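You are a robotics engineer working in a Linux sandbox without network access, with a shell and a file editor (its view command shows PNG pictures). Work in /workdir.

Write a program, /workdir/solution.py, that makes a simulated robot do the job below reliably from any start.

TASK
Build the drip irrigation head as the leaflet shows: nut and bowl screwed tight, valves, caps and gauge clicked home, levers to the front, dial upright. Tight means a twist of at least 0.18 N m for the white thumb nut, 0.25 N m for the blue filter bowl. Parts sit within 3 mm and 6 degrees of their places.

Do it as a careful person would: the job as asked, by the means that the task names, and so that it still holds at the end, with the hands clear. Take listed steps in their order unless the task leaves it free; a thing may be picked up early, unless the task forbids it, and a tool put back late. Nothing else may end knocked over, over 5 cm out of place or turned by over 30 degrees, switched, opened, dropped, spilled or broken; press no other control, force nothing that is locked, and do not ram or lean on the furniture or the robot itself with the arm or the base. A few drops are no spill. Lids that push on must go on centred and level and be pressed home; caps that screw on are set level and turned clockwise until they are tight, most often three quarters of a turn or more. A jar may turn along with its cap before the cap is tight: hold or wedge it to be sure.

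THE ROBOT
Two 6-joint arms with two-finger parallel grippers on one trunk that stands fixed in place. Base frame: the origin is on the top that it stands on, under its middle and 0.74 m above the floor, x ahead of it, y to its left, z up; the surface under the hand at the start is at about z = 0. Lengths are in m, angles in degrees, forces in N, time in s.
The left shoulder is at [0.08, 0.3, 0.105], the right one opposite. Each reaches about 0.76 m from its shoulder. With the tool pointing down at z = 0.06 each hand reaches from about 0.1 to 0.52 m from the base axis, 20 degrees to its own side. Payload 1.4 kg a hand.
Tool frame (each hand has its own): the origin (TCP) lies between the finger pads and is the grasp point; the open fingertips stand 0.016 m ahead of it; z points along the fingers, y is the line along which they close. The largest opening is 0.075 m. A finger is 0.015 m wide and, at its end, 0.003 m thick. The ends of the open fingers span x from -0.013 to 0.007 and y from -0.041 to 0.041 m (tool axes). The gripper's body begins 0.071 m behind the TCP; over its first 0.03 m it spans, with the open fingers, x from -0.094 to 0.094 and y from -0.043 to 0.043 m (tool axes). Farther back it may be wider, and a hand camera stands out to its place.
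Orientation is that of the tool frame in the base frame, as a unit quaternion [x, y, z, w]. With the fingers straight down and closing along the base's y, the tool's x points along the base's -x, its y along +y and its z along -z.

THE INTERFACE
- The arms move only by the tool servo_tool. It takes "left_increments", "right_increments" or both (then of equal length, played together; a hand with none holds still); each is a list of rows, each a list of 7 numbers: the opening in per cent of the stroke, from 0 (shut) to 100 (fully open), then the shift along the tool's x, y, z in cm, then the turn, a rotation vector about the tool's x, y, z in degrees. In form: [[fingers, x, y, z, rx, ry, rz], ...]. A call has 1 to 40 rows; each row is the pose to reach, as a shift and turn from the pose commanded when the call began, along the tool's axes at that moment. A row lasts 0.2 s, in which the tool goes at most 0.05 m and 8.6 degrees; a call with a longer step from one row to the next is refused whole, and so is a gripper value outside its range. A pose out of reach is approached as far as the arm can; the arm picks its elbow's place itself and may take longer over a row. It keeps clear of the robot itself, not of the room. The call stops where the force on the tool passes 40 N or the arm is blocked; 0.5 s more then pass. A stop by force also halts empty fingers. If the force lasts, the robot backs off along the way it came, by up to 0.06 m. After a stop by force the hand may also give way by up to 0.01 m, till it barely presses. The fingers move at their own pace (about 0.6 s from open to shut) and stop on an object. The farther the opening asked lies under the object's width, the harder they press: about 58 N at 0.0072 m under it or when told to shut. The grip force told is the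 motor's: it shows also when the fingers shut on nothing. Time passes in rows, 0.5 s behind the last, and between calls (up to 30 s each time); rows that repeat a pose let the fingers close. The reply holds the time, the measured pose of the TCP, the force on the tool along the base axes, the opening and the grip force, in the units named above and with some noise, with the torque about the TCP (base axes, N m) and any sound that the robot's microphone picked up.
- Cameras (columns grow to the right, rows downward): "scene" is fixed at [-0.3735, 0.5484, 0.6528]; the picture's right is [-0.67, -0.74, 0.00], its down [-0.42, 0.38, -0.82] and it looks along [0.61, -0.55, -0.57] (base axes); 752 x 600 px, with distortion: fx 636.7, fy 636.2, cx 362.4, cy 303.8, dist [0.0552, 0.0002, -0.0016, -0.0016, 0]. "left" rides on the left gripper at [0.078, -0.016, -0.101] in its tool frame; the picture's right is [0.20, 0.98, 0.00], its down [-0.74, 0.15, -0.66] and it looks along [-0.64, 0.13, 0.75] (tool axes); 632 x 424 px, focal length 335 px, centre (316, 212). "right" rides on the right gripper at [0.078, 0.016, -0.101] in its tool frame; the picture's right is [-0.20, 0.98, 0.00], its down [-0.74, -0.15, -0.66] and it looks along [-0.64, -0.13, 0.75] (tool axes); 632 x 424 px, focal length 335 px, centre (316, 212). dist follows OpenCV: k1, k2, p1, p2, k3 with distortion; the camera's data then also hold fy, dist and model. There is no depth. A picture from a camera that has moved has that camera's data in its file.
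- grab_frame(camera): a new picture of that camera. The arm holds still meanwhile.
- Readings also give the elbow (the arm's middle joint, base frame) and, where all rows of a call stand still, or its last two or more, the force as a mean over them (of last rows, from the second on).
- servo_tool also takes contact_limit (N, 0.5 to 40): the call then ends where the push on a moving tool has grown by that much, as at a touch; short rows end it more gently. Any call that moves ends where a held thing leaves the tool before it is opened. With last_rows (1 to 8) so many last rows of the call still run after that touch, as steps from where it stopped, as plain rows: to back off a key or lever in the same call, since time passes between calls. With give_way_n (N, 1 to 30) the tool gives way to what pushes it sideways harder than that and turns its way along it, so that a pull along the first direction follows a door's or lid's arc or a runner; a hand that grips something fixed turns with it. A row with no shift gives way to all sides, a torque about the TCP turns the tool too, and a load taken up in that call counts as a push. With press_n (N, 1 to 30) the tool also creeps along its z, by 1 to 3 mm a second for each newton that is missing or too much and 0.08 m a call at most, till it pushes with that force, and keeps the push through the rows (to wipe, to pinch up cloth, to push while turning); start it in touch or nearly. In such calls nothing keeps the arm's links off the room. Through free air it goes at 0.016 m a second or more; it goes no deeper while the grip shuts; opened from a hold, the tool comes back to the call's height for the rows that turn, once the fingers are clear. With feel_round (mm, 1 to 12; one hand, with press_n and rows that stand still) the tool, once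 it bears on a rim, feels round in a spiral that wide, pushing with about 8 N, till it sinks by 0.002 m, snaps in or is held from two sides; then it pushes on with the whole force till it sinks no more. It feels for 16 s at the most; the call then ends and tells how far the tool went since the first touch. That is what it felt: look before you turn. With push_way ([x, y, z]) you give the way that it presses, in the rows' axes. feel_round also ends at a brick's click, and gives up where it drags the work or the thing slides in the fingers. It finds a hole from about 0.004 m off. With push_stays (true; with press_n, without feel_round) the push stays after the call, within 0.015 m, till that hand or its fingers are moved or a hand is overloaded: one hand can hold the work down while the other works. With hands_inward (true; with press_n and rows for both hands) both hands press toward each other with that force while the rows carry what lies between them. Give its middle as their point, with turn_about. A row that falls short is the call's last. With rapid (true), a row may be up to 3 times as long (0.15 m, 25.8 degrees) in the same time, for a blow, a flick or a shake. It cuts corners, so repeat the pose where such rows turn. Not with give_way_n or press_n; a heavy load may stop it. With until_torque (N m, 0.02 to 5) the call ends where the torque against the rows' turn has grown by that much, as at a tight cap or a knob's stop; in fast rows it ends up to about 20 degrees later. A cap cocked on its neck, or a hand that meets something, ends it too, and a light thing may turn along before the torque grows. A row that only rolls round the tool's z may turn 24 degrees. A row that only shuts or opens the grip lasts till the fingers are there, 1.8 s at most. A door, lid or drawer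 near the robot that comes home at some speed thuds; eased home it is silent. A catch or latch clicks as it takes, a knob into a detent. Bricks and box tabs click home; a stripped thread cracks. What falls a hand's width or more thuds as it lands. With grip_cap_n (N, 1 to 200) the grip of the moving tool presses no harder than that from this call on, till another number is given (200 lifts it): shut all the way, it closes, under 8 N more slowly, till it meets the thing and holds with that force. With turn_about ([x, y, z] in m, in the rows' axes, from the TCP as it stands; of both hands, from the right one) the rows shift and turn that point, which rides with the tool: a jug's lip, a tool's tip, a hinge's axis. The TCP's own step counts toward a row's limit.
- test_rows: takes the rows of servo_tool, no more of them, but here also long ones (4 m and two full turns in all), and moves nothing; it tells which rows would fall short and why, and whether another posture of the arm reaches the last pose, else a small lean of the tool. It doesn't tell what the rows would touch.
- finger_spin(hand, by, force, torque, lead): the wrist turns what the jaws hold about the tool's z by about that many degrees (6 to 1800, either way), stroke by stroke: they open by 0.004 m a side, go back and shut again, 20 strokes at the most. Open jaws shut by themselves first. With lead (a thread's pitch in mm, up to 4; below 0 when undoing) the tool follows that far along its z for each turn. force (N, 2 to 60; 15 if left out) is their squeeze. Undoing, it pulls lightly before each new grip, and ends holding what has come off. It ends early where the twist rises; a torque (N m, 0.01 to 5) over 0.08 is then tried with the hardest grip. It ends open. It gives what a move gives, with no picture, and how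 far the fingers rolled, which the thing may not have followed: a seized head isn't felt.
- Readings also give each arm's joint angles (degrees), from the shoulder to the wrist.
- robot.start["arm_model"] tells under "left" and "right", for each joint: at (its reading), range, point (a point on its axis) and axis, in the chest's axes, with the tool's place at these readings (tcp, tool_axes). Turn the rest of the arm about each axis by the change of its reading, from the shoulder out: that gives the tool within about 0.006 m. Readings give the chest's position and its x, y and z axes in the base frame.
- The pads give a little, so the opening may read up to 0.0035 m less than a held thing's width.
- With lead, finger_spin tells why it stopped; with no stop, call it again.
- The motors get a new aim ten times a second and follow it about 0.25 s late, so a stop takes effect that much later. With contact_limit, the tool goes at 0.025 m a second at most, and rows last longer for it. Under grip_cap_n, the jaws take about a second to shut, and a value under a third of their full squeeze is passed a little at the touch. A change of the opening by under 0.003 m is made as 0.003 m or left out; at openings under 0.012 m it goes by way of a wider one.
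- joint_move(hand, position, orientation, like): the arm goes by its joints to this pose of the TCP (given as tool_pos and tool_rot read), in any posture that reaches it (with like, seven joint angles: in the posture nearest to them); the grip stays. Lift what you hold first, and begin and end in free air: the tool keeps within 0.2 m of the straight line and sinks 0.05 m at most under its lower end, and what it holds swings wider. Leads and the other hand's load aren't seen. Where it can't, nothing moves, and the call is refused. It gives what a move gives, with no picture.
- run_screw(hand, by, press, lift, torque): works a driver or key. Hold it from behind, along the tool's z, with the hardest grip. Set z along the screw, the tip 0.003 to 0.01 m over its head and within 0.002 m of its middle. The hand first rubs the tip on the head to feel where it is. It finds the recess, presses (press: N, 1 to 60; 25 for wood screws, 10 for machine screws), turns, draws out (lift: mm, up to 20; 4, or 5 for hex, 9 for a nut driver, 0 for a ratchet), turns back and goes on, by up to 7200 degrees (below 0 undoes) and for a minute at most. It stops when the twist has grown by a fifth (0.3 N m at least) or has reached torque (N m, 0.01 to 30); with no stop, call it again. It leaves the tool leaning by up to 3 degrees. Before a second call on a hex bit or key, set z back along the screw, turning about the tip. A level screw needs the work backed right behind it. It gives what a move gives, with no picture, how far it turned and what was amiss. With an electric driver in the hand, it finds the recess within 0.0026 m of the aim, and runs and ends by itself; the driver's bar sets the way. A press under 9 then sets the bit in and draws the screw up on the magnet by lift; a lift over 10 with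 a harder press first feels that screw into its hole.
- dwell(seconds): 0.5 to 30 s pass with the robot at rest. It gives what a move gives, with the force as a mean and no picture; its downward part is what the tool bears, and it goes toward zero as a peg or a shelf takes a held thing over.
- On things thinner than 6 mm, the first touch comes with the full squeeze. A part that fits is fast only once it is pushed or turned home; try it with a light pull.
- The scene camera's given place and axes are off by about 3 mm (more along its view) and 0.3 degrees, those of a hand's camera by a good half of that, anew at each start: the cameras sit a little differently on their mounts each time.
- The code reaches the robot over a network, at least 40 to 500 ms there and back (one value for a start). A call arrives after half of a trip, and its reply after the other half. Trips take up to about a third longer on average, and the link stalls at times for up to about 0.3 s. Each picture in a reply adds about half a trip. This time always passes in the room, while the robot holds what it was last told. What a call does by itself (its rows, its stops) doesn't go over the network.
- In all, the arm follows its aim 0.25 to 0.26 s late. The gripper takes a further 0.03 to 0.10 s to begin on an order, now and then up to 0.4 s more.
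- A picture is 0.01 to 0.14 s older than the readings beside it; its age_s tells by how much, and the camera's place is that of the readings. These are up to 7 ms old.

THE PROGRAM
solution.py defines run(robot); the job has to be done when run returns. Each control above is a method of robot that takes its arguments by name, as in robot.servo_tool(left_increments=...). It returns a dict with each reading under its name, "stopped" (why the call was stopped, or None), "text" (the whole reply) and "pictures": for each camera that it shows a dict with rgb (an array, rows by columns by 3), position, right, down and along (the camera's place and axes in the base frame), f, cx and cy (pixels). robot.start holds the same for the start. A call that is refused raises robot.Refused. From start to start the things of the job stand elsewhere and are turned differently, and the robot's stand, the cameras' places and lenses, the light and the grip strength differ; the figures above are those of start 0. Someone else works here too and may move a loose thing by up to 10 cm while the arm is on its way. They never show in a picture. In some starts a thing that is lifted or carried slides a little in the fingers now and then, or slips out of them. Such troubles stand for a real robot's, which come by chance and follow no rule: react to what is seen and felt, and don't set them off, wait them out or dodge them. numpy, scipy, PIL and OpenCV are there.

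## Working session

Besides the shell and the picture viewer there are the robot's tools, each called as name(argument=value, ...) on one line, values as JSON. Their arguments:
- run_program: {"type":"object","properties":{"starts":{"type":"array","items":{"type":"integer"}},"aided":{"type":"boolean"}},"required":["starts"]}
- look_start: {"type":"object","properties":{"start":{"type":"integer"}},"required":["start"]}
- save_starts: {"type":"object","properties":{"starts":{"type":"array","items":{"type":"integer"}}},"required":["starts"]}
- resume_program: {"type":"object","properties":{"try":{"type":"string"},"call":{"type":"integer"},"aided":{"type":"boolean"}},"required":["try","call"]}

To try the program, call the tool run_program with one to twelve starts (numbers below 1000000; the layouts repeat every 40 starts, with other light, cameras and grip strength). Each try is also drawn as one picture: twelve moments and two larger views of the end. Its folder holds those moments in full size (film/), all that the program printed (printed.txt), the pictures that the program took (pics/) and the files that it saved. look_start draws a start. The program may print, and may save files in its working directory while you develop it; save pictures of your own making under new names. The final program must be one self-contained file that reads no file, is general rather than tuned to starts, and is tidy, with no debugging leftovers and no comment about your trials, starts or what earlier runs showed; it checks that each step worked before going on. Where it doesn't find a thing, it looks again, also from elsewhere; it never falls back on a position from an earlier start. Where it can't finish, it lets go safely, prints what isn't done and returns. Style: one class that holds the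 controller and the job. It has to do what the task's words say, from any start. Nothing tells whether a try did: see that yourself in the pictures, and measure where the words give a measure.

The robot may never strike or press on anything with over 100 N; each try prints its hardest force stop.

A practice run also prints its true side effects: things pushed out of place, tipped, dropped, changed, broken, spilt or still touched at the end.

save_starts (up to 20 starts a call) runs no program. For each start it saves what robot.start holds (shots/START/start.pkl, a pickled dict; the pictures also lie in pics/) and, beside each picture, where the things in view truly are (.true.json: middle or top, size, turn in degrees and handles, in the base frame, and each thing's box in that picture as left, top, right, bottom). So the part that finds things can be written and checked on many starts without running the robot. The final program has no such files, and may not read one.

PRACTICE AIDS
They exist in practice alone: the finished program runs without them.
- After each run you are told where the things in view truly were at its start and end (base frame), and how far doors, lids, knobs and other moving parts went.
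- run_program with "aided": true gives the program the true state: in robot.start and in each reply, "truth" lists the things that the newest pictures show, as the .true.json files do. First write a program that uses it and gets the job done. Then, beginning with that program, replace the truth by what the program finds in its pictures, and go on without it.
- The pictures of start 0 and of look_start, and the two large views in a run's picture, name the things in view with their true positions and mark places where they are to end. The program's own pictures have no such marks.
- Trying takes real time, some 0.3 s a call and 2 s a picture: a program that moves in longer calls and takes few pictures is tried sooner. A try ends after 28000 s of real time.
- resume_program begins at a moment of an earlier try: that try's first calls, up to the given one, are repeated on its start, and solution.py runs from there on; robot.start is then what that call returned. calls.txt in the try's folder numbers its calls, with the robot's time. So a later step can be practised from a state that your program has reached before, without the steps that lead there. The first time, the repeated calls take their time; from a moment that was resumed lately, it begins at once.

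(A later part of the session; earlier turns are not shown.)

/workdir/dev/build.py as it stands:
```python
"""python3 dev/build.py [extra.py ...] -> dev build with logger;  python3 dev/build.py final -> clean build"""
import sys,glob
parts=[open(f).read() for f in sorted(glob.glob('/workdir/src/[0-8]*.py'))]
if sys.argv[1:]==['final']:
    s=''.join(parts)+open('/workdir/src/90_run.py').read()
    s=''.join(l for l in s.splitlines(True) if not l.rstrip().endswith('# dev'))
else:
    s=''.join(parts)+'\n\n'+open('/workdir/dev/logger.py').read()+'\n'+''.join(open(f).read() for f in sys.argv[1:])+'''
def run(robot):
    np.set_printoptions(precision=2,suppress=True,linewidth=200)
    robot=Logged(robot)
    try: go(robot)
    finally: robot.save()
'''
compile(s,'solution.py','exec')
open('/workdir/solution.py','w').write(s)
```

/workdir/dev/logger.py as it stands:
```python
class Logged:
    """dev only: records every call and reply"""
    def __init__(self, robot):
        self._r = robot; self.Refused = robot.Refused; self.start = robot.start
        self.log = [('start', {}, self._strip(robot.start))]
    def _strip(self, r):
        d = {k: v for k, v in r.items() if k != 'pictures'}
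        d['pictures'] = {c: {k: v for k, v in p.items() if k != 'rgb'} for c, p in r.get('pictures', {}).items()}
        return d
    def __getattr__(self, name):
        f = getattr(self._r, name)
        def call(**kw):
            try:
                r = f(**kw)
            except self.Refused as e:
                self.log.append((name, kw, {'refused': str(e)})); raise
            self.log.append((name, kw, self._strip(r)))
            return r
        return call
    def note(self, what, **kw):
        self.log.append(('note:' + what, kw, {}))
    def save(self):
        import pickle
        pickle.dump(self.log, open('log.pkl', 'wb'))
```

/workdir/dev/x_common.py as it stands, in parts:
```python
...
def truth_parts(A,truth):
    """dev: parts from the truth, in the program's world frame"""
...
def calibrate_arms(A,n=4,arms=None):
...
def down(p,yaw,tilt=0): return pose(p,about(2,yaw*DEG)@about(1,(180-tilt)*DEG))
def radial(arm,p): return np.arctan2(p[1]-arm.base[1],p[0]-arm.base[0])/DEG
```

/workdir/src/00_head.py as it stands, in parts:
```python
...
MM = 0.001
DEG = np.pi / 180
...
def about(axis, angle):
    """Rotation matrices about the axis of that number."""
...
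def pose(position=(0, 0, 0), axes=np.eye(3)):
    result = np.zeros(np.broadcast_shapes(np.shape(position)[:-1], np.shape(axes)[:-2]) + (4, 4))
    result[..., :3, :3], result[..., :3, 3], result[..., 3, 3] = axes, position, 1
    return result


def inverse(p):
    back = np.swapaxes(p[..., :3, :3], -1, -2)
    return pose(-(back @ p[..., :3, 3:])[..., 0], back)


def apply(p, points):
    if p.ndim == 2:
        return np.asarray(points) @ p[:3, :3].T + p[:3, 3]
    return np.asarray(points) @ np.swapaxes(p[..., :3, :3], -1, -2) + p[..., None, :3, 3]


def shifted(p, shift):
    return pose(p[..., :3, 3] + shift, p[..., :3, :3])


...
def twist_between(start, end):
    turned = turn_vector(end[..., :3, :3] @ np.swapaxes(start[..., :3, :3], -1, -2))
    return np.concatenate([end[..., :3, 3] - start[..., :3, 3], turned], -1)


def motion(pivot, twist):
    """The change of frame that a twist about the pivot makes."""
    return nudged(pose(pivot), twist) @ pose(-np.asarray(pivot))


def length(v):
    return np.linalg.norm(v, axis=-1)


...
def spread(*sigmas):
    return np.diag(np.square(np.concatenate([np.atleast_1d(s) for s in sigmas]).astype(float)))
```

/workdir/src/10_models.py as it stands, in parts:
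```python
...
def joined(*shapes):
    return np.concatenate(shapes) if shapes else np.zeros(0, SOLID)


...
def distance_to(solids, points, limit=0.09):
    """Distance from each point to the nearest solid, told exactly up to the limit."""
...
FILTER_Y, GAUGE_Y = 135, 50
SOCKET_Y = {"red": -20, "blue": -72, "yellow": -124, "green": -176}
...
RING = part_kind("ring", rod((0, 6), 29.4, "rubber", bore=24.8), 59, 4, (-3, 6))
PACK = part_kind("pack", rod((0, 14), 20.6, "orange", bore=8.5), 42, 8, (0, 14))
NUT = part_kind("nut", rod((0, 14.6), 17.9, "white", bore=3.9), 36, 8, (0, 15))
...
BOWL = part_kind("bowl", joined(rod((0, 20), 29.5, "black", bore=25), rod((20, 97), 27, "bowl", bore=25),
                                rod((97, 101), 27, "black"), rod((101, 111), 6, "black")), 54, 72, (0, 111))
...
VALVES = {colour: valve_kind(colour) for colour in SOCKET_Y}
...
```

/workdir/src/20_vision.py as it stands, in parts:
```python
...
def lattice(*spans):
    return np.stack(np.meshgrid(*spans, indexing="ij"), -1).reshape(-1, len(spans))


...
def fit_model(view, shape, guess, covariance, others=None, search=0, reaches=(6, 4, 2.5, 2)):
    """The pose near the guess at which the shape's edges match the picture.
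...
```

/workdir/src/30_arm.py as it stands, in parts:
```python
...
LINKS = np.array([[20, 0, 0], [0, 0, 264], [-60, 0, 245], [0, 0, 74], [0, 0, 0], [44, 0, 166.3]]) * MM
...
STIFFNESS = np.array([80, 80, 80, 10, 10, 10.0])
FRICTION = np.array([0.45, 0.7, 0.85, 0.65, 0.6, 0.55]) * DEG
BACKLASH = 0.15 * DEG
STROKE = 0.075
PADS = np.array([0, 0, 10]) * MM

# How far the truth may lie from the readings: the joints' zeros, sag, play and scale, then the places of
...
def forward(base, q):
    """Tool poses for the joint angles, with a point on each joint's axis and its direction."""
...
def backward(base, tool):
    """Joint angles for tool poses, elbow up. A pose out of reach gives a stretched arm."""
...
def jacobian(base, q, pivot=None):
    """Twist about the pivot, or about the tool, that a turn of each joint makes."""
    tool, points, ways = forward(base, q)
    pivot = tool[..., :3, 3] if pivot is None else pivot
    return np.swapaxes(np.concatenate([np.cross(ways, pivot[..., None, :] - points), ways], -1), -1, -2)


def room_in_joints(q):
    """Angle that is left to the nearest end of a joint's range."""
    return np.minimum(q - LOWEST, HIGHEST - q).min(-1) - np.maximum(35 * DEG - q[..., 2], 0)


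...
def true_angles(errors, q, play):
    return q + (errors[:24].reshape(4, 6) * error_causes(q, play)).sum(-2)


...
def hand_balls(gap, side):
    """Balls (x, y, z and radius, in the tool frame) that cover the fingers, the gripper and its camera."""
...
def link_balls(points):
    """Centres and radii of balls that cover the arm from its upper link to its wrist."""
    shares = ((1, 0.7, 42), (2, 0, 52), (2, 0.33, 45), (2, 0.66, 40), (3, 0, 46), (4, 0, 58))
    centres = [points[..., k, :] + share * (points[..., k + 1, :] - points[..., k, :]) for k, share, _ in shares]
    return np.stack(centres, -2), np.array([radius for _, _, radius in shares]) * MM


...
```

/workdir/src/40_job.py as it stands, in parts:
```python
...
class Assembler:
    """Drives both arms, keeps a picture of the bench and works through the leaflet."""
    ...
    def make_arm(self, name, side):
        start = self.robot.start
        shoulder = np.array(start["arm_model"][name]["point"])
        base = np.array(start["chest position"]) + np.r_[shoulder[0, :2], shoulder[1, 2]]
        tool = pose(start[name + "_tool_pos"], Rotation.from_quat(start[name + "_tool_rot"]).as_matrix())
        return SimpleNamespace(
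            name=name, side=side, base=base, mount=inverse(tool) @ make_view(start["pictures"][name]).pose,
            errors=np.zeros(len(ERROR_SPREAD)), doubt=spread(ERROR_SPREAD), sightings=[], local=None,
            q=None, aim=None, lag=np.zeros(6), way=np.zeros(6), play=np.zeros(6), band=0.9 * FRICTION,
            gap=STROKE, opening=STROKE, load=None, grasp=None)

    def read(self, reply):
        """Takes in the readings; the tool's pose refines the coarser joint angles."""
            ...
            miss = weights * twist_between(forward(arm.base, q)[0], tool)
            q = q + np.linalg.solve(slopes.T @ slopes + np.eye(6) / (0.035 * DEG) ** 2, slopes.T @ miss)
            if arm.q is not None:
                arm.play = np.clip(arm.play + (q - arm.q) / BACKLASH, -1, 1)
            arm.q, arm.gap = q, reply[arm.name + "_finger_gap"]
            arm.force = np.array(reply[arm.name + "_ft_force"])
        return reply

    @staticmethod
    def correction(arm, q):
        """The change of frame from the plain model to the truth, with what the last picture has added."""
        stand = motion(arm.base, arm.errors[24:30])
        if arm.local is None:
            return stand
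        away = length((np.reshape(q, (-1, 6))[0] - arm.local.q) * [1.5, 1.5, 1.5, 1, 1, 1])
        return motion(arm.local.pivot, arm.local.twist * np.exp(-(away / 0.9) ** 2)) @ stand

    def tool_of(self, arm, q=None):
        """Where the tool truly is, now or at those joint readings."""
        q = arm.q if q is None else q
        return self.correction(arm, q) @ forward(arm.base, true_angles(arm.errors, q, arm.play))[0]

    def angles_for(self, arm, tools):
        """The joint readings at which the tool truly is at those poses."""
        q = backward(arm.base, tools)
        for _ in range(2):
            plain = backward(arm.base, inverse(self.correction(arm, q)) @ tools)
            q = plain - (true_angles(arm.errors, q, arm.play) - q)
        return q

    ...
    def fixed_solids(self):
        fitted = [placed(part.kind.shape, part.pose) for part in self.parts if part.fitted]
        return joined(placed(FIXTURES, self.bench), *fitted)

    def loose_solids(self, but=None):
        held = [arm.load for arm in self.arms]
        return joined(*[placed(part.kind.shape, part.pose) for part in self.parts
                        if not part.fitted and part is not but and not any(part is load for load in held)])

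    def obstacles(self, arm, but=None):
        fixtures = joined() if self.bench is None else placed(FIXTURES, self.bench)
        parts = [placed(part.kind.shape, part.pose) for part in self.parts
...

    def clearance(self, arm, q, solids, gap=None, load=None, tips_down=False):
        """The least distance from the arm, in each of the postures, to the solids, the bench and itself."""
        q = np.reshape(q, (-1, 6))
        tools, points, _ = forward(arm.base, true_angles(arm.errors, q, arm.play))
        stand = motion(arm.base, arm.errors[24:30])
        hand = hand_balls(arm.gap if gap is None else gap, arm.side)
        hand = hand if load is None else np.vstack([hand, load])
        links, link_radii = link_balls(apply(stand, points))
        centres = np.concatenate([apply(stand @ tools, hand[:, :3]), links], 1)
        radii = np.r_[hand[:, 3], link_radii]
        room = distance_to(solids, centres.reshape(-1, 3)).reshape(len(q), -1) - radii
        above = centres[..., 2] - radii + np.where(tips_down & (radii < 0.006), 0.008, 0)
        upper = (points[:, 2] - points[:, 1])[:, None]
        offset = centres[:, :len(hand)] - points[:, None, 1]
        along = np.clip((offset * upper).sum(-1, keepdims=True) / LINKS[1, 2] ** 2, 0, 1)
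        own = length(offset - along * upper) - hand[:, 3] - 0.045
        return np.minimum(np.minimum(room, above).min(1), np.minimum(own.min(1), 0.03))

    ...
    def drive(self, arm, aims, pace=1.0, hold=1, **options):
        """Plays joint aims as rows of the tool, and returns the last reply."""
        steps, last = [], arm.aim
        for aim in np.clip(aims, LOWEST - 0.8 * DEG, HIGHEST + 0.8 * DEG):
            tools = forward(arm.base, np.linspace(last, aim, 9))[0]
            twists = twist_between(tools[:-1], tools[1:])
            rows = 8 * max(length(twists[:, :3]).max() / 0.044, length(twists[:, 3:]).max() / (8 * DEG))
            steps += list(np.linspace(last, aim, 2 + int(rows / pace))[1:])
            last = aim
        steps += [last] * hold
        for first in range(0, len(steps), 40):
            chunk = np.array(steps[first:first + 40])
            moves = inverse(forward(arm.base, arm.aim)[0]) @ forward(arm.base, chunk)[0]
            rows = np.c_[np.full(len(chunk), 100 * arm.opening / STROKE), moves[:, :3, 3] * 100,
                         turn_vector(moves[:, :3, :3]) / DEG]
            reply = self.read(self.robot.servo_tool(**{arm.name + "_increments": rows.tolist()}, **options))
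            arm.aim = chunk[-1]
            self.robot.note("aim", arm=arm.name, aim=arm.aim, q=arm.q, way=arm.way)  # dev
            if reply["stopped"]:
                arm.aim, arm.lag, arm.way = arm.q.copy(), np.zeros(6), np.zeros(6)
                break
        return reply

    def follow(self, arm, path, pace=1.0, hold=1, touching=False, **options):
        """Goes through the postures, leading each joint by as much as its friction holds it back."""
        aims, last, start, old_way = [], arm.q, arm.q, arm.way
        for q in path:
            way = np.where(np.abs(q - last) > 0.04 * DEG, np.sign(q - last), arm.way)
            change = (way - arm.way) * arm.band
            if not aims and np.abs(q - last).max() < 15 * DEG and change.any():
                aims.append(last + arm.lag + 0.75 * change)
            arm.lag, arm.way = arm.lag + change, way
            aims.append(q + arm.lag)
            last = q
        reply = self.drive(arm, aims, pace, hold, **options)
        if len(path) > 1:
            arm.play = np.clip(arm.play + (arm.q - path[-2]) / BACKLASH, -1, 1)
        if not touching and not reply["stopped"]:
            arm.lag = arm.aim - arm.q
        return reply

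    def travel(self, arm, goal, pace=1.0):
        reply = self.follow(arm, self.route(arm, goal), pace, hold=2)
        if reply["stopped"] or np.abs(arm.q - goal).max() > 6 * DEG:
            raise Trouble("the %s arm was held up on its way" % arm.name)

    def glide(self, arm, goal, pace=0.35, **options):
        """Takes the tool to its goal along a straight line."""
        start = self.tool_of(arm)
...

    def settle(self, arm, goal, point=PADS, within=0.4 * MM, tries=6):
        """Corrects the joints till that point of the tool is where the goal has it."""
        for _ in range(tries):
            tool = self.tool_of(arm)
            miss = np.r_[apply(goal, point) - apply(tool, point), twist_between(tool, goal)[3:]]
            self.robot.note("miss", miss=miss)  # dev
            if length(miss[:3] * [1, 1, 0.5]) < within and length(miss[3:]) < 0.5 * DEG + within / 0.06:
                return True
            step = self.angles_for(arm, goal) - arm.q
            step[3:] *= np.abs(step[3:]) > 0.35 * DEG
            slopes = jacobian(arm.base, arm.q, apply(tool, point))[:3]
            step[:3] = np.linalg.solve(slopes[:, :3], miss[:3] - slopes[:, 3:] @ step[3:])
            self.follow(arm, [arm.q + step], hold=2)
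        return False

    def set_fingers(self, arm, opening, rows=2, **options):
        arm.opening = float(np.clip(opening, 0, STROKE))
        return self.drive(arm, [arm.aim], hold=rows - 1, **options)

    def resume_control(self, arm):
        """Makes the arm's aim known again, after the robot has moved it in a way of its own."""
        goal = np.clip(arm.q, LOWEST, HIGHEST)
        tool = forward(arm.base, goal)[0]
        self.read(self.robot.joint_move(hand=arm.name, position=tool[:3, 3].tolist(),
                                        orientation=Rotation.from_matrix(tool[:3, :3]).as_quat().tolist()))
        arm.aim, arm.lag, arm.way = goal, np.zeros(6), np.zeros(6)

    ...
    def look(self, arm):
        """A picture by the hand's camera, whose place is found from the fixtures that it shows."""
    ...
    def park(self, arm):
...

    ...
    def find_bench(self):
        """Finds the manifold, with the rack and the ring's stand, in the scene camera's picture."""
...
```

```bash
cd /workdir
python3 - <<'E'
s=open('src/40_job.py').read()
a=s.index('    def clearance('); b=s.index('    @staticmethod\n    def load_balls')
s=s[:a]+'''    def rooms(self, arm, q, solids, gap=None, load=None):
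        """Distance from each ball of the arm, in each of the postures, to the solids, the bench and itself."""
        q = np.reshape(q, (-1, 6))
        tools, points, _ = forward(arm.base, true_angles(arm.errors, q, arm.play))
        stand = motion(arm.base, arm.errors[24:30])
        hand = hand_balls(arm.gap if gap is None else gap, arm.side)
        hand = hand if load is None else np.vstack([hand, load])
        links, link_radii = link_balls(apply(stand, points))
        centres = np.concatenate([apply(stand @ tools, hand[:, :3]), links], 1)
        room = np.minimum(distance_to(solids, centres.reshape(-1, 3)).reshape(centres.shape[:2]), centres[..., 2])
        upper = (points[:, 2] - points[:, 1])[:, None]
        offset = centres[:, :len(hand)] - points[:, None, 1]
        along = np.clip((offset * upper).sum(-1, keepdims=True) / LINKS[1, 2] ** 2, 0, 1)
        room[:, :len(hand)] = np.minimum(room[:, :len(hand)], length(offset - along * upper) - 0.045)
        return room - np.r_[hand[:, 3], link_radii]

    def clearance(self, arm, q, solids, gap=None, load=None):
        return self.rooms(arm, q, solids, gap, load).min(1)

'''+s[b:]
a=s.index('    def follow('); b=s.index('    def travel(')
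s=s[:a]+'''    def follow(self, arm, path, pace=1.0, hold=1, touching=False, **options):
        """Goes through the postures, leading each joint by as much as its friction holds it back."""
        aims, last, lead, turned_at = [], arm.q, arm.aim - arm.q, arm.q
        for q in path:
            way = np.where(np.abs(q - last) > 0.03 * DEG, np.sign(q - last), arm.way)
            turned_at = np.where(way != arm.way, last, turned_at)
            new_lead = np.where(way > 0, arm.lags[1], arm.lags[0]) * np.abs(way)
            if np.abs(q - last).max() < 15 * DEG and np.abs(new_lead - lead).max() > 0.4 * DEG:
                aims.append(last + new_lead)
            aims.append(q + new_lead)
            last, lead, arm.way = q, new_lead, way
        reply = self.drive(arm, aims, pace, hold, **options)
        moved = (arm.q - turned_at) * arm.way
        arm.play = np.where(moved > 2 * BACKLASH, arm.way, arm.play)
        if not touching and not reply["stopped"]:
            lag = np.clip((arm.aim - arm.q) * arm.way, 0.2 * FRICTION, 2.6 * FRICTION) * arm.way
            for row, sign in enumerate((-1, 1)):
                arm.lags[row] = np.where((moved > 0.25 * DEG) & (arm.way == sign), lag, arm.lags[row])
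        return reply

'''+s[b:]
a=s.index('    def settle('); b=s.index('    def set_fingers(')
s=s[:a]+'''    def arrive(self, arm, goal, way, point=PADS, within=1.0 * MM, tries=3):
        """Brings the tool to its goal along the way given, as often as it takes to get that point there.

        A joint at rest sticks and then jumps, so each try starts with a short run-up for all joints.
        """
        for _ in range(tries):
            q, before = self.angles_for(arm, np.array([goal, shifted(goal, -0.008 * way)]))
            run_up = np.where(q >= before, 1, -1) * np.maximum(np.abs(q - before), RUN_UP)
            run_up[[0, 4, 5]] = np.where(np.abs(q - before) < RUN_UP / 2, RUN_UP, run_up)[[0, 4, 5]]
            self.follow(arm, [q - run_up, q - 0.5 * run_up, q], hold=2)
            miss = apply(goal, point) - apply(self.tool_of(arm), point)
            self.robot.note("miss", miss=miss)  # dev
            if length(miss - 0.5 * (miss @ way) * way) < within:
                return True
        return False

'''+s[b:]
s=s.replace("lag=np.zeros(6), way=np.zeros(6), play=np.zeros(6), band=0.9 * FRICTION,","lags=np.outer([-1, 1], FRICTION), way=np.zeros(6), play=np.zeros(6),")
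s=s.replace("arm.aim, arm.lag, arm.way = arm.q.copy(), np.zeros(6), np.zeros(6)","arm.aim, arm.way = arm.q.copy(), np.zeros(6)")
s=s.replace("arm.aim, arm.lag, arm.way = goal, np.zeros(6), np.zeros(6)","arm.aim, arm.way = goal, np.zeros(6)")
s+='''
    # ------------------------------------------------------------ choosing a grasp

    def grasp_costs(self, arm, part, place, grasps, shifts, gap):
        """What speaks against each grasp of the part at that place, and at the shifts (up, back) from it."""
        tools = place @ grasps
        costs = np.full(len(tools), np.inf)
        chosen = np.nonzero((tools[:, 2, 2] < -np.cos(56 * DEG)) & (np.abs(tools[:, 2, 1]) < 0.3))[0]
        stages = np.array([shifted(tools[chosen], up * Z - back * tools[chosen, :3, 2]) for up, back in shifts])
        q = backward(arm.base, stages)
        near = room_in_joints(q).min(0) > -6 * DEG
        chosen, stages = chosen[near], stages[:, near]
        if not len(chosen):
            return costs
        q = self.angles_for(arm, stages)
        spare = room_in_joints(q).min(0)
        rooms = self.rooms(arm, q, self.obstacles(arm, but=part), gap).reshape(q.shape[:2] + (-1,)).min(0)
        rooms[:, FINGERTIP_BALLS:] -= 0.002
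        cost = 2 * np.maximum(1 - spare / (7 * DEG), 0) ** 2 + 0.4 * (np.maximum(1 - rooms / 0.014, 0) ** 2).sum(1)
        cost += (np.arccos(-tools[chosen, 2, 2].clip(-1, 1)) / (40 * DEG)) ** 2 + (tools[chosen, 2, 1] / 0.15) ** 2
        cost += 0.15 * (q[0, :, 5] / (90 * DEG)) ** 2 + (length(stages[0, :, :2, 3] - arm.base[:2]) / 0.45) ** 4
        costs[chosen] = np.where((spare > 1.0 * DEG) & (rooms.min(1) > 0), cost, np.inf)
        return costs

    # ------------------------------------------------------------ picking up

    def refit(self, view, part, doubt, search):
        others = joined(self.fixed_solids(), self.loose_solids(but=part))
        return fit_model(view, part.kind.shape, part.pose, doubt, others, search)

    def fit_load(self, arm, view):
        """Measures how the held part sits in the fingers."""
        tool = self.tool_of(arm)
        frame = np.kron(np.eye(2), tool[:3, :3])
        kind, guess = arm.load.kind, tool @ arm.grasp
        others = joined(self.fixed_solids(), self.loose_solids())
        doubt = frame @ spread([2 * MM, 1.5 * MM, 1.2 * MM], [1 * DEG, 3 * DEG, 2 * DEG]) @ frame.T
        fit = fit_model(view, kind.shape, guess, doubt, others, 10)
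        print("  load", kind.name, "score %.2f n %d surprise %.1f" % (fit.score, fit.count, fit.surprise), (frame.T @ twist_between(guess, fit.pose)) / np.r_[[MM] * 3, [DEG] * 3])  # dev
        self.robot.note("load", pose=fit.pose)  # dev
        if fit.score > 0.3:
            arm.grasp = inverse(tool) @ fit.pose
        return fit
'''
open('src/40_job.py','w').write(s)
s=open('src/30_arm.py').read()
s=s.replace("FRICTION = np.array([0.45, 0.7, 0.85, 0.65, 0.6, 0.55]) * DEG","FRICTION = np.array([0.35, 0.9, 0.85, 0.65, 0.6, 0.55]) * DEG\nRUN_UP = np.array([0.6, 1.0, 1.0, 1.0, 0.8, 0.8]) * DEG")
s=s.replace("PADS = np.array([0, 0, 10]) * MM","PADS = np.array([0, 0, 10]) * MM\nFINGERTIP_BALLS = 18")
s+='''

def grasps_of(kind, azimuths, tilts):
    """Tool poses in the part's frame, closing across its axis: turned about it, and tilted from its top."""
    azimuth, tilt = lattice(azimuths, tilts).T
    beyond = 0.0015 + 0.006 * np.abs(np.cos(tilt)) + 0.007 * np.abs(np.sin(tilt))
    height = np.where(np.cos(tilt) >= 0, np.maximum(kind.grip, kind.free[0] + beyond),
                      np.minimum(kind.grip, kind.free[1] - beyond))
    return pose(np.outer(height, Z), about(2, azimuth) @ about(1, np.pi - tilt)) @ pose(-PADS)
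'''
open('src/30_arm.py','w').write(s)
E
cat >> dev/x_common.py <<'E'
AZ=np.arange(24)*15*DEG; TI=np.arange(-170,181,10)*DEG
def extra(r): return {k:v for k,v in r.items() if not k.startswith(('left','right','chest','pictures','text','truth','t')) and v}
def tail(r): return ' | '.join(l for l in r['text'].splitlines() if not l.startswith(('left_','right_','chest','t:','left j','right j')))
def direct(A,part,seat,entry,free=True,tilts=TI,arms=None,dial=0):
    k=part.kind; G=grasps_of(k,AZ,tilts); best=None
    for arm in arms or A.arms:
        c1=A.grasp_costs(arm,part,part.pose,G,((0,0),(0,0.055),(0.03,0)),min(k.width+0.014,STROKE)).reshape(24,-1)
        c2=A.grasp_costs(arm,part,seat,G,((0,0),(entry+0.012,0),(0,0.02)),k.width+0.006).reshape(24,-1)
        for r in (range(24) if k.turns==0 or not free else range(0,24,24//k.turns)):
            c=c1+np.roll(c2,-r,0); i=np.argmin(c)
            if best is None or c.flat[i]<best[0]: best=(c.flat[i],arm,G[i],seat@pose(axes=about(2,AZ[r])),AZ[i//len(tilts)]/DEG,tilts[i%len(tilts)]/DEG)
    print('PLAN',k.name,'cost %.1f'%best[0],best[1].name,'az',best[4],'tilt',best[5]); return best[1:4]
def misses(robot,n): return ['%.1f'%(length(x[1]['miss'])/MM) for x in robot.log[n:] if x[0]=='note:miss']
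def pick(A,arm,part,G,force=200):
    k=part.kind; T=part.pose@G; way=T[:3,2]
    arm.opening=min(k.width+0.014,STROKE)
    A.travel(arm,A.angles_for(arm,shifted(T,-0.055*way))); v=A.look(arm)
    upright=abs(part.pose[2,2])>0.99
    f=A.refit(v,part,spread([4*MM,4*MM,0.5*MM],[0.2*DEG,0.2*DEG,0.01*DEG if upright and k.turns==0 else 5*DEG]),14)
    print('  refit score %.2f n %d'%(f.score,f.count),twist_between(part.pose,f.pose)/np.r_[[MM]*3,[DEG]*3]); 
    if f.score>0.3: part.pose=f.pose
    T=part.pose@G; n=len(A.robot.log)
    A.arrive(arm,shifted(T,-0.02*way),way,within=1.2*MM,tries=2); A.glide(arm,T,hold=2)
    print('  at grasp',misses(A.robot,n),twist_between(T,A.tool_of(arm))/np.r_[[MM]*3,[DEG]*3])
    r=A.set_fingers(arm,0,rows=4,grip_cap_n=force); print('  gap',arm.gap,r[arm.name+'_grip_force'],tail(r))
    arm.load=part; arm.grasp=inverse(A.tool_of(arm))@part.pose; arm.grasp[1,3]=0
    A.glide(arm,shifted(A.tool_of(arm),0.03*Z)); print('  lifted gap',arm.gap)
def hover(A,arm,seat,entry,offset=(0,0,0)):
    foot=lambda: arm.grasp[:3,3]
    goal=lambda h: shifted(seat,(entry+h)*Z+offset)@inverse(arm.grasp)
    A.travel(arm,A.angles_for(arm,goal(0.014))); A.fit_load(arm,A.look(arm)); n=len(A.robot.log)
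    A.arrive(arm,goal(0.004),-Z,foot(),0.6*MM,2); A.fit_load(arm,A.look(arm))
    A.arrive(arm,goal(0.003),-Z,foot(),0.5*MM,3); print('  hover',misses(A.robot,n),where(A,arm,seat))
    return goal
def where(A,arm,seat): return twist_between(seat,A.tool_of(arm)@arm.grasp)/np.r_[[MM]*3,[DEG]*3]
def let_go(A,arm,back=0.025):
    part=arm.load; part.pose=A.tool_of(arm)@arm.grasp
    A.drive(arm,[arm.q]); arm.way=np.zeros(6)
    r=A.set_fingers(arm,part.kind.width+0.012,rows=3); arm.load=None; T=A.tool_of(arm)
    r2=A.glide(arm,shifted(T,-back*T[:3,2])); print('  released',tail(r),tail(r2))
def push(A,arm,base_aim,force):
    J=jacobian(arm.base,arm.q)
    return A.drive(arm,[base_aim+J[:3].T@(-force*Z)/STIFFNESS],pace=0.25,hold=2)
def named(A,kind,near=None):
    c=[p for p in A.parts if p.kind is kind and not p.fitted]
    return min(c,key=lambda p:length(p.pose[:3,3]-(A.bench[:3,3] if near is None else near)))
E
cat > dev/e6.py <<'E'
def go(robot):
    A=Assembler(robot); A.find_bench(); truth_parts(A,robot.start['truth'])
    calibrate_arms(A,arms=A.arms[1:])
    for colour,off in (('green',0),('yellow',1.0),('blue',2.0)):
        part=named(A,VALVES[colour]); seat=A.bench@pose([0,SOCKET_Y[colour]*MM,0.043])
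        arm,G,seat=direct(A,part,seat,0.014,arms=A.arms[1:]); pick(A,arm,part,G)
        goal=hover(A,arm,seat,0.014,np.array([0,off*MM,0]))
        for h in (-0.004,-0.010,-0.015):
            r=A.glide(arm,goal(h),hold=2,touching=True); print('  down',h,where(A,arm,seat),arm.force,tail(r))
        A.fit_load(arm,A.look(arm))
        if where(A,arm,seat)[2]>11:
            r=A.drive(arm,[arm.aim],hold=1,press_n=20,feel_round=4); print('  feel',where(A,arm,seat),arm.force,tail(r))
            A.fit_load(arm,A.look(arm)); print('  ',where(A,arm,seat))
        else:
            aim=arm.aim
            for F in (5,10,15,20,25,30):
                r=push(A,arm,aim,F); print('  push',F,where(A,arm,seat),arm.force,tail(r))
                if r['stopped']: break
            A.fit_load(arm,A.look(arm)); print('  ',where(A,arm,seat))
        let_go(A,arm); part.fitted=True; part.pose=seat; A.resume_control(arm); A.look(arm)
        print([ (t['centre'],t['yaw'],t['tilt'],t['foot_top_z']) for t in A.truth if colour in t['name']])
    A.park(arm)
E
python3 dev/build.py dev/x_common.py dev/e6.py
```

```text
(no output)
```

run_program(starts=[0], aided=true)

```text
start 0: the program ran to its end; ended at 169 s after 103 calls; force stops 0; side effects: none; picture: runs/010_start0/film.png
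truly, at the start (base frame, m): red sealing ring middle [0.25, 0.32, 0.015], turned -90.0 degrees; orange filter pack middle [0.14, 0.098, 0.007], turned -112.0 degrees; orange filter pack middle [0.636, 0.175, 0.007], turned -106.0 degrees; orange filter pack middle [0.492, 0.23, 0.007], turned -60.0 degrees; white thumb nut middle [0.207, 0.432, 0.008], turned -69.0 degrees; blue filter bowl middle [0.459, 0.331, 0.029], turned -3.0 degrees; small white cap middle [0.422, 0.072, 0.009], turned 136.0 degrees; pressure gauge middle [0.4, -0.015, 0.03], turned -90.0 degrees; red valve middle [0.392, -0.225, 0.042], turned -90.0 degrees; black outlet head middle [0.16, -0.259, 0.016], turned -105.0 degrees; blue valve middle [0.392, -0.095, 0.042], turned -90.0 degrees; black outlet head middle [0.162, -0.18, 0.016], turned -120.0 degrees; yellow valve middle [0.392, -0.29, 0.042], turned -90.0 degrees; black outlet head middle [0.212, -0.243, 0.016], turned -97.0 degrees; green valve middle [0.392, -0.16, 0.042], turned -90.0 degrees; black outlet head middle [0.272, -0.29, 0.016], turned -127.0 degrees
truly, at the end (base frame, m): red sealing ring middle [0.25, 0.32, 0.015], turned -90.0 degrees; orange filter pack middle [0.14, 0.098, 0.007], turned -112.0 degrees; orange filter pack middle [0.636, 0.175, 0.007], turned -106.0 degrees; orange filter pack middle [0.492, 0.23, 0.007], turned -60.0 degrees; white thumb nut middle [0.207, 0.432, 0.008], turned -69.0 degrees; blue filter bowl middle [0.459, 0.331, 0.029], turned -3.0 degrees; small white cap middle [0.422, 0.072, 0.009], turned 136.0 degrees; red valve middle [0.392, -0.225, 0.042], turned -90.0 degrees; black outlet head middle [0.16, -0.259, 0.016], turned -105.0 degrees; blue valve middle [0.262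, -0.042, 0.078], turned -89.0 degrees; black outlet head middle [0.162, -0.18, 0.016], turned -120.0 degrees; yellow valve middle [0.262, -0.094, 0.078], turned -89.0 degrees; black outlet head middle [0.212, -0.243, 0.016], turned -97.0 degrees; green valve middle [0.262, -0.146, 0.078], turned -89.0 degrees; black outlet head middle [0.272, -0.29, 0.016], turned -127.0 degrees
push 20 [ 0.64 -0.38 -3.15  0.09 -0.47 -0.45] [ 1.2  0.3 21.5] heard: snap
  push 25 [ 0.16 -1.75 -4.36 -0.12 -0.26 -0.57] [ 0.2  0.6 26. ] 
  push 30 [-1.01 -2.19 -7.36 -0.53  0.15 -0.46] [ 0.3  0.4 27.1] 
  look right score 0.43 n 812 reach 6 surprise 6.4 moved [ 0.  0. -0.  0.  0.  0.]
  load yellow valve score 0.64 n 152 surprise 0.3 [-0.04 -0.16  0.31  0.08  0.21  0.33]
   [-0.83 -2.13 -7.35 -0.8   0.24 -0.77]
  released  
  look right score 0.65 n 972 reach 6 surprise 1.2 moved [-0.3  0.8 -0.2  0.   0.1  0. ]
[([0.262, -0.095, 0.078], -89.0, 1, [0.044, 0.113])]
PLAN blue valve cost 1.1 right az 105.0 tilt 0.0
  look right score 0.49 n 461 reach 6 surprise 2.7 moved [-0.1  2.  -1.1  0.1  0.2  0.1]
  refit score 0.64 n 151 [ 0.13 -0.49 -0.04 -0.03 -0.   -0.48]
  at grasp ['0.8'] [ 0.12  0.41  3.02  0.27 -0.25  0.19]
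  gap 0.0214 57.9 
  lifted gap 0.0214
  look right score 0.64 n 352 reach 6 surprise 1.7 moved [ 0.6  0.1 -0.4  0.1  0.1  0.3]
  load blue valve score 0.62 n 141 surprise 2.5 [-2.99  0.63  2.19 -0.64 -0.31 -0.68]
  look right score 0.64 n 361 reach 6 surprise 1.5 moved [ 1.  -0.6 -0.   0.1 -0.1 -0.1]
  load blue valve score 0.58 n 143 surprise 0.4 [ 0.09 -0.01  0.38  0.05  0.46  0.44]
  hover ['2.9', '1.2', '1.6', '0.1'] [-0.03  1.97 17.08 -0.04 -0.14 -0.19]
  down -0.004 [ 1.09  1.59 12.32 -0.02 -0.1  -0.14] [1.7 3.8 1.6] 
  down -0.01 [ 0.06  1.67  8.34  0.21 -0.16 -0.05] [1.9 4.5 2.8] 
  down -0.015 [-0.36  1.85  6.41  0.16 -0.13  0.04] [1.6 1.8 9.1] 
  look right score 0.62 n 369 reach 6 surprise 1.6 moved [ 0.1 -0.6  0.8  0.  -0.2 -0. ]
  load blue valve score 0.54 n 141 surprise 0.4 [ 0.18  0.24 -0.12 -0.38  0.05 -0.19]
  push 5 [-0.91  1.65  6.25  0.07  0.14  0.3 ] [ 0.6 -1.2  8.7] 
  push 10 [-1.24  1.58  2.28 -0.03  0.29  0.3 ] [-0.2 -1.  12.8] 
  push 15 [-1.67  1.77  0.98 -0.03  0.43  0.37] [-0.5  0.2 17.9] 
  push 20 [-2.13  1.8  -0.86 -0.2   0.64  0.33] [-0.4 -0.3 21.8] 
  push 25 [-2.16  0.92 -5.69 -0.9   1.05  0.34] [ 0.8  0.1 23.5] heard: snap
  push 30 [-2.9  -0.16 -8.25 -1.25  1.32  0.3 ] [ 2.3  1.3 29.4] 
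  look right score 0.49 n 383 reach 6 surprise 4.6 moved [ 1.8  1.3  2.4 -0.  -0.2 -0.1]
  load blue valve score 0.59 n 123 surprise 1.1 [ 0.26 -0.14 -1.27  0.07 -0.52 -0.29]
   [-0.86  1.28 -4.1  -0.7   1.11  0.46]
  released  
  look right score 0.59 n 592 reach 6 surprise 3.6 moved [-1.7 -1.  -2.3  0.1  0.1  0.1]
[([0.459, 0.331, 0.029], -3.0, 91, [-0.001, 0.059]), ([0.262, -0.042, 0.078], -89.0, 0, [0.044, 0.112])]
```

```bash
cd /workdir && cat $(ls -d runs/* | tail -1)/printed.txt | cut -c1-330
```

```text
  look right score 0.74 n 739 reach 66 surprise 1.0 moved [ 2.9 -6.1 -5.4 -3.9  0.8  3.8]
  look right score 0.83 n 317 reach 23 surprise 0.9 moved [-1.3  1.  -1.6 -0.5  0.1  0. ]
  look right score 0.79 n 483 reach 17 surprise 1.3 moved [ 1.7  0.8  2.5 -0.1  0.2 -0.2]
  look right score 0.73 n 503 reach 16 surprise 1.4 moved [ 2.1 -1.8 -1.8 -0.2  0.  -0.1]
right errors [ 0.06  0.45 -0.39  2.84 -0.43 -3.53] [10.91  1.95 -2.27] [-0.63 -0.38  0.04] [ 1.27  0.67 -0.05]
PLAN green valve cost 0.6 right az 29.999999999999996 tilt 0.0
  look right score 0.56 n 101 reach 14 surprise 1.4 moved [ 0.1  1.6  2.9  0.4 -0.   0. ]
  refit score 0.55 n 146 [-0.36 -1.34  0.12 -0.02 -0.01 -1.18]
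  at grasp ['6.7', '2.6'] [-0.3  -0.28 -0.12 -0.13  0.14  0.02]
  gap 0.0218 58.5 
  lifted gap 0.0218
  look right score 0.69 n 484 reach 7 surprise 2.3 moved [ 2.2 -0.5  0.8 -0.  -0.1 -0.3]
  load green valve score 0.52 n 160 surprise 1.5 [-1.79  0.46  1.03 -0.23 -0.36  1.43]
  look right score 0.68 n 496 reach 6 surprise 0.4 moved [-0.1  0.   0.2  0.   0.  -0.1]
  load green valve score 0.53 n 164 surprise 0.4 [-0.48 -0.27  0.14  0.22 -0.3  -0.37]
  hover ['3.7', '0.6', '1.2', '1.9', '2.7'] [ 0.93  2.26 18.05  0.25 -0.26  0.13]
  down -0.004 [ 1.1  -2.07 10.24 -0.09  0.08 -0.2 ] [0.  0.7 1.7] 
  down -0.01 [ 0.41 -0.35  8.21  0.04  0.08 -0.  ] [1.2 0.  7.4] 
  down -0.015 [ 0.69 -0.8   4.73  0.02  0.02 -0.09] [2.3 0.3 8. ] 
  look right score 0.65 n 486 reach 6 surprise 0.8 moved [-0.4  0.   0.2 -0.1  0.   0.1]
  load green valve score 0.51 n 161 surprise 0.3 [-0.32 -0.03  0.07  0.13 -0.51  0.21]
  push 5 [ 0.4  -0.34  2.94  0.07 -0.64 -0.15] [ 0.6  0.5 13.9] 
  push 10 [ 0.34 -0.53  2.28  0.02 -0.61 -0.53] [ 1.9  1.7 17.6] 
  push 15 [ 0.46 -0.11 -0.55 -0.02 -0.78 -0.38] [ 1.4  0.  18.8] 
  push 20 [ 0.48 -0.19 -2.85 -0.11 -0.6  -0.41] [ 1.1  0.9 22.2] heard: snap
  push 25 [-0.11 -0.7  -4.26 -0.3  -0.44 -0.39] [ 0.5 -0.7 25.9] 
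  push 30 [-1.36 -1.74 -7.37 -0.74  0.15 -0.4 ] [ 1.   0.3 28.8] 
  look right score 0.18 n 460 reach 6 surprise 2.2 moved [ 0.  0. -0.  0.  0.  0.]
  load green valve score 0.49 n 157 surprise 0.8 [ 0.48 -0.48  0.18  0.4   0.57  1.04]
   [-1.82 -2.73 -7.12 -1.47  0.38 -1.42]
  released  
  look right score 0.64 n 665 reach 6 surprise 1.3 moved [ 0.8  0.7 -0.3  0.   0.  -0. ]
[([0.262, -0.147, 0.078], -89.0, 1, [0.044, 0.113])]
PLAN yellow valve cost 0.5 right az 29.999999999999996 tilt 0.0
  look right score 0.66 n 108 reach 7 surprise 2.1 moved [-2.1 -1.1 -1.   0.   0.2 -0.1]
  refit score 0.60 n 148 [-0.1  -1.09  0.13 -0.06  0.03 -0.6 ]
  at grasp ['2.4', '1.3'] [-0.6  -0.24 -0.62 -0.01  0.48 -0.  ]
  gap 0.0221 57.4 
  lifted gap 0.0218
  look right score 0.62 n 781 reach 6 surprise 1.7 moved [1.3 0.6 0.1 0.  0.  0. ]
  load yellow valve score 0.68 n 163 surprise 1.1 [-0.08 -0.5   0.43  0.62  0.66  1.4 ]
  look right score 0.62 n 804 reach 6 surprise 0.7 moved [ 0.1 -0.2 -0.6 -0.  -0.  -0. ]
  load yellow valve score 0.67 n 160 surprise 0.4 [-0.3  -0.1   0.27 -0.06  0.02  0.51]
  hover ['2.3', '1.3', '0.9', '1.8', '1.1'] [-0.57  0.92 17.99 -0.03  0.15 -0.09]
  down -0.004 [-0.12  0.2  10.12 -0.12 -0.03  0.01] [4.5 3.5 2.7] 
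  down -0.01 [-0.5   0.6   7.98 -0.09  0.02  0.06] [3.8 1.6 6.6] 
  down -0.015 [-0.04  0.25  4.36 -0.05 -0.01 -0.16] [2.6 1.4 8.1] 
  look right score 0.61 n 810 reach 6 surprise 1.0 moved [ 0.  -0.1  0.8 -0.  -0.1  0. ]
  load yellow valve score 0.63 n 156 surprise 0.2 [-0.31  0.1   0.06 -0.05 -0.32  0.17]
  push 5 [ 0.36 -0.07  3.77  0.13 -0.37 -0.35] [ 2.5  0.8 12.7] 
  push 10 [ 0.61 -0.26  2.42  0.11 -0.42 -0.36] [ 2.1  1.5 16.1] 
  push 15 [ 0.71 -0.45  1.12  0.11 -0.42 -0.41] [ 1.3  0.5 20.5] 
  push 20 [ 0.64 -0.38 -3.15  0.09 -0.47 -0.45] [ 1.2  0.3 21.5] heard: snap
  push 25 [ 0.16 -1.75 -4.36 -0.12 -0.26 -0.57] [ 0.2  0.6 26. ] 
  push 30 [-1.01 -2.19 -7.36 -0.53  0.15 -0.46] [ 0.3  0.4 27.1] 
  look right score 0.43 n 812 reach 6 surprise 6.4 moved [ 0.  0. -0.  0.  0.  0.]
  load yellow valve score 0.64 n 152 surprise 0.3 [-0.04 -0.16  0.31  0.08  0.21  0.33]
   [-0.83 -2.13 -7.35 -0.8   0.24 -0.77]
  released  
  look right score 0.65 n 972 reach 6 surprise 1.2 moved [-0.3  0.8 -0.2  0.   0.1  0. ]
[([0.262, -0.095, 0.078], -89.0, 1, [0.044, 0.113])]
PLAN blue valve cost 1.1 right az 105.0 tilt 0.0
  look right score 0.49 n 461 reach 6 surprise 2.7 moved [-0.1  2.  -1.1  0.1  0.2  0.1]
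  refit score 0.64 n 151 [ 0.13 -0.49 -0.04 -0.03 -0.   -0.48]
  at grasp ['0.8'] [ 0.12  0.41  3.02  0.27 -0.25  0.19]
  gap 0.0214 57.9 
  lifted gap 0.0214
  look right score 0.64 n 352 reach 6 surprise 1.7 moved [ 0.6  0.1 -0.4  0.1  0.1  0.3]
  load blue valve score 0.62 n 141 surprise 2.5 [-2.99  0.63  2.19 -0.64 -0.31 -0.68]
  look right score 0.64 n 361 reach 6 surprise 1.5 moved [ 1.  -0.6 -0.   0.1 -0.1 -0.1]
  load blue valve score 0.58 n 143 surprise 0.4 [ 0.09 -0.01  0.38  0.05  0.46  0.44]
  hover ['2.9', '1.2', '1.6', '0.1'] [-0.03  1.97 17.08 -0.04 -0.14 -0.19]
  down -0.004 [ 1.09  1.59 12.32 -0.02 -0.1  -0.14] [1.7 3.8 1.6] 
  down -0.01 [ 0.06  1.67  8.34  0.21 -0.16 -0.05] [1.9 4.5 2.8] 
  down -0.015 [-0.36  1.85  6.41  0.16 -0.13  0.04] [1.6 1.8 9.1] 
  look right score 0.62 n 369 reach 6 surprise 1.6 moved [ 0.1 -0.6  0.8  0.  -0.2 -0. ]
  load blue valve score 0.54 n 141 surprise 0.4 [ 0.18  0.24 -0.12 -0.38  0.05 -0.19]
  push 5 [-0.91  1.65  6.25  0.07  0.14  0.3 ] [ 0.6 -1.2  8.7] 
  push 10 [-1.24  1.58  2.28 -0.03  0.29  0.3 ] [-0.2 -1.  12.8] 
  push 15 [-1.67  1.77  0.98 -0.03  0.43  0.37] [-0.5  0.2 17.9] 
  push 20 [-2.13  1.8  -0.86 -0.2   0.64  0.33] [-0.4 -0.3 21.8] 
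  push 25 [-2.16  0.92 -5.69 -0.9   1.05  0.34] [ 0.8  0.1 23.5] heard: snap
  push 30 [-2.9  -0.16 -8.25 -1.25  1.32  0.3 ] [ 2.3  1.3 29.4] 
  look right score 0.49 n 383 reach 6 surprise 4.6 moved [ 1.8  1.3  2.4 -0.  -0.2 -0.1]
  load blue valve score 0.59 n 123 surprise 1.1 [ 0.26 -0.14 -1.27  0.07 -0.52 -0.29]
   [-0.86  1.28 -4.1  -0.7   1.11  0.46]
  released  
  look right score 0.59 n 592 reach 6 surprise 3.6 moved [-1.7 -1.  -2.3  0.1  0.1  0.1]
[([0.459, 0.331, 0.029], -3.0, 91, [-0.001, 0.059]), ([0.262, -0.042, 0.078], -89.0, 0, [0.044, 0.112])]
```

```bash
cd /workdir
python3 - <<'E'
s=open('dev/build.py').read()
s=s.replace("""def run(robot):
    np.set""","""_dbg=[]
def print(*a,**k):
    if not _dbg: _dbg.append(open('dbg.txt','w'))
    _dbg[0].write(' '.join(str(x) for x in a)+'\\\\n'); _dbg[0].flush()
def run(robot):
    np.set""")
open('dev/build.py','w').write(s)
E
cat > dev/e7.py <<'E'
def tr(A,w): print('TRUTH',[(t['centre'],t['yaw'],t['tilt'],t['foot_top_z'],t['size']) for t in A.truth if w in t['name'] and t['centre'][2]>0.035])
def lower(A,arm,goal,seat,hs):
    for h in hs:
        r=A.glide(arm,goal(h),hold=2,touching=True); print('  down',h,where(A,arm,seat),arm.force,tail(r))
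def go(robot):
    A=Assembler(robot); A.find_bench(); truth_parts(A,robot.start['truth'])
    arms=A.arms[:1]; calibrate_arms(A,arms=arms)
    at=lambda z: A.bench@pose([0,FILTER_Y*MM,z])
    part=named(A,RING); arm,G,seat=direct(A,part,at(0.054),0.09,arms=arms); pick(A,arm,part,G,3)
    A.travel(arm,A.angles_for(arm,shifted(seat,0.1*Z)@inverse(arm.grasp))); A.look(arm); A.glide(arm,shifted(seat,0.035*Z)@inverse(arm.grasp))
    goal=lambda h: shifted(seat,(0.017+h)*Z)@inverse(arm.grasp)
    A.fit_load(arm,A.look(arm)); A.arrive(arm,goal(0.004),-Z,arm.grasp[:3,3],0.6*MM,3); A.fit_load(arm,A.look(arm))
    lower(A,arm,goal,seat,(-0.004,-0.012,-0.018)); A.look(arm); let_go(A,arm); A.glide(arm,shifted(A.tool_of(arm),0.05*Z)); A.look(arm); tr(A,'ring'); part.fitted=True; part.pose=at(0.05)
    for k in range(4):
        z=0.0705+0.014*k; part=named(A,PACK); arm,G,seat=direct(A,part,at(z),0.14-z,arms=arms); pick(A,arm,part,G,20)
        goal=hover(A,arm,seat,0.14-z); lower(A,arm,goal,seat,[h for h in (-0.012,-0.022) if h>z-0.14]+[z-0.14]); let_go(A,arm,max(0.02,0.15-z)); A.look(arm); tr(A,'pack'); part.fitted=True; part.pose=seat
    part=named(A,NUT); arm,G,seat=direct(A,part,at(0.126),0.014,tilts=np.array([0.]),arms=arms); pick(A,arm,part,G,20)
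    goal=hover(A,arm,seat,0.014); lower(A,arm,goal,seat,(-0.003,-0.008,-0.013)); A.fit_load(arm,A.look(arm)); tr(A,'nut')
    for k in range(3):
        r=A.read(robot.finger_spin(hand=arm.name,by=720,force=15,torque=0.3,lead=2)); print('SPIN',r['t'],where(A,arm,seat),arm.q/DEG,arm.gap,tail(r)); A.look(arm); tr(A,'nut')
        if r['stopped']: break
    arm.load=None; part.fitted=True; part.pose=seat; arm.opening=0.05; A.resume_control(arm); A.set_fingers(arm,0.05); A.glide(arm,shifted(A.tool_of(arm),0.02*Z)); A.look(arm); tr(A,'nut')
    part=named(A,BOWL); arm,G,seat=direct(A,part,at(0.058),0.145-0.058,arms=arms); pick(A,arm,part,G,200)
    goal=hover(A,arm,seat,0.145-0.058); lower(A,arm,goal,seat,(-0.015,-0.04,-0.065)); A.fit_load(arm,A.look(arm)); lower(A,arm,goal,seat,(-0.073,-0.08,-0.086)); tr(A,'bowl')
    let_go(A,arm,0.05); A.look(arm); tr(A,'bowl')
    T=down(apply(seat,[0,0,0.08]),radial(arm,seat[:3,3])+90); arm.opening=0.072
    part.pose=seat; A.travel(arm,A.angles_for(arm,down(apply(seat,[0,0,0.135]),radial(arm,seat[:3,3])+90))*[1,1,1,0,1,1]+[0,0,0,86*DEG,0,0]); A.glide(arm,shifted(T,0.02*Z)); A.look(arm); A.arrive(arm,T,-Z)
    for k in range(3):
        r=A.read(robot.finger_spin(hand=arm.name,by=720,force=20,torque=0.4,lead=3)); print('SPIN',r['t'],A.tool_of(arm)[:3,3]/MM,arm.q/DEG,arm.gap,tail(r)); A.look(arm); tr(A,'bowl'); tr(A,'ring')
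        if r['stopped']: break
E
python3 dev/build.py dev/x_common.py dev/e7.py
```

```text
(no output)
```

run_program(starts=[13], aided=true)

```text
start 13: the program crashed; ended at 115 s after 65 calls; force stops 7, the hardest at 56 N; side effects: none; picture: runs/011_start13/film.png
truly, at the start (base frame, m): red sealing ring middle [0.2, 0.47, 0.015], turned -90.0 degrees; orange filter pack middle [0.435, 0.453, 0.007], turned 19.0 degrees; orange filter pack middle [0.055, 0.438, 0.007], turned 135.0 degrees; orange filter pack middle [0.493, 0.305, 0.007], turned -81.0 degrees; orange filter pack middle [0.344, 0.599, 0.007], turned 124.0 degrees; white thumb nut middle [0.282, 0.474, 0.008], turned -85.0 degrees; blue filter bowl middle [0.347, 0.366, 0.056], turned -105.0 degrees; small white cap middle [0.323, 0.218, 0.009], turned 136.0 degrees; red valve middle [0.342, -0.075, 0.042], turned -90.0 degrees; black outlet head middle [0.142, -0.082, 0.016], turned -82.0 degrees; blue valve middle [0.342, 0.055, 0.042], turned -90.0 degrees; black outlet head middle [0.064, -0.063, 0.016], turned -126.0 degrees; yellow valve middle [0.342, -0.14, 0.042], turned -90.0 degrees; black outlet head middle [0.128, 0.008, 0.016], turned -80.0 degrees; green valve middle [0.342, -0.01, 0.042], turned -90.0 degrees; black outlet head middle [0.168, -0.16, 0.016], turned -55.0 degrees
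truly, at the end (base frame, m): red sealing ring middle [0.199, 0.469, 0.015], turned -89.0 degrees; orange filter pack middle [0.435, 0.453, 0.007], turned 19.0 degrees; orange filter pack middle [0.055, 0.438, 0.007], turned 135.0 degrees; orange filter pack middle [0.344, 0.599, 0.007], turned 124.0 degrees; white thumb nut middle [0.282, 0.474, 0.008], turned -85.0 degrees; blue filter bowl middle [0.347, 0.366, 0.056], turned -105.0 degrees; pressure gauge middle [0.35, 0.135, 0.03], turned -90.0 degrees; black outlet head middle [0.142, -0.082, 0.016], turned -82.0 degrees; blue valve middle [0.342, 0.055, 0.042], turned -90.0 degrees; black outlet head middle [0.064, -0.063, 0.016], turned -126.0 degrees; black outlet head middle [0.128, 0.008, 0.016], turned -80.0 degrees; black outlet head middle [0.168, -0.16, 0.016], turned -55.0 degrees; drip manifold middle [0.22, 0.18, 0.07], turned -90.0 degrees
Traceback (most recent call last):
  File "solution.py", line 1254, in run
    try: go(robot)
         ~~^^^^^^^
  File "solution.py", line 1231, in go
    goal=hover(A,arm,seat,0.14-z); lower(A,arm,goal,seat,[h for h in (-0.012,-0.022) if h>z-0.14]+[z-0.14]); let_go(A,arm,max(0.02,0.15-z)); A.look(arm); tr(A,'pack'); part.fitted=True; part.pose=seat
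  File "solution.py", line 1200, in hover
    A.travel(arm,A.angles_for(arm,goal(0.014))); A.fit_load(arm,A.look(arm)); n=len(A.robot.log)
    ~~~~~~~~^^^^^^^^^^^^^^^^^^^^^^^^^^^^^^^^^^^
  File "solution.py", line 954, in travel
    raise Trouble("the %s arm was held up on its way" % arm.name)
<run_path>.Trouble: the left arm was held up on its way
```

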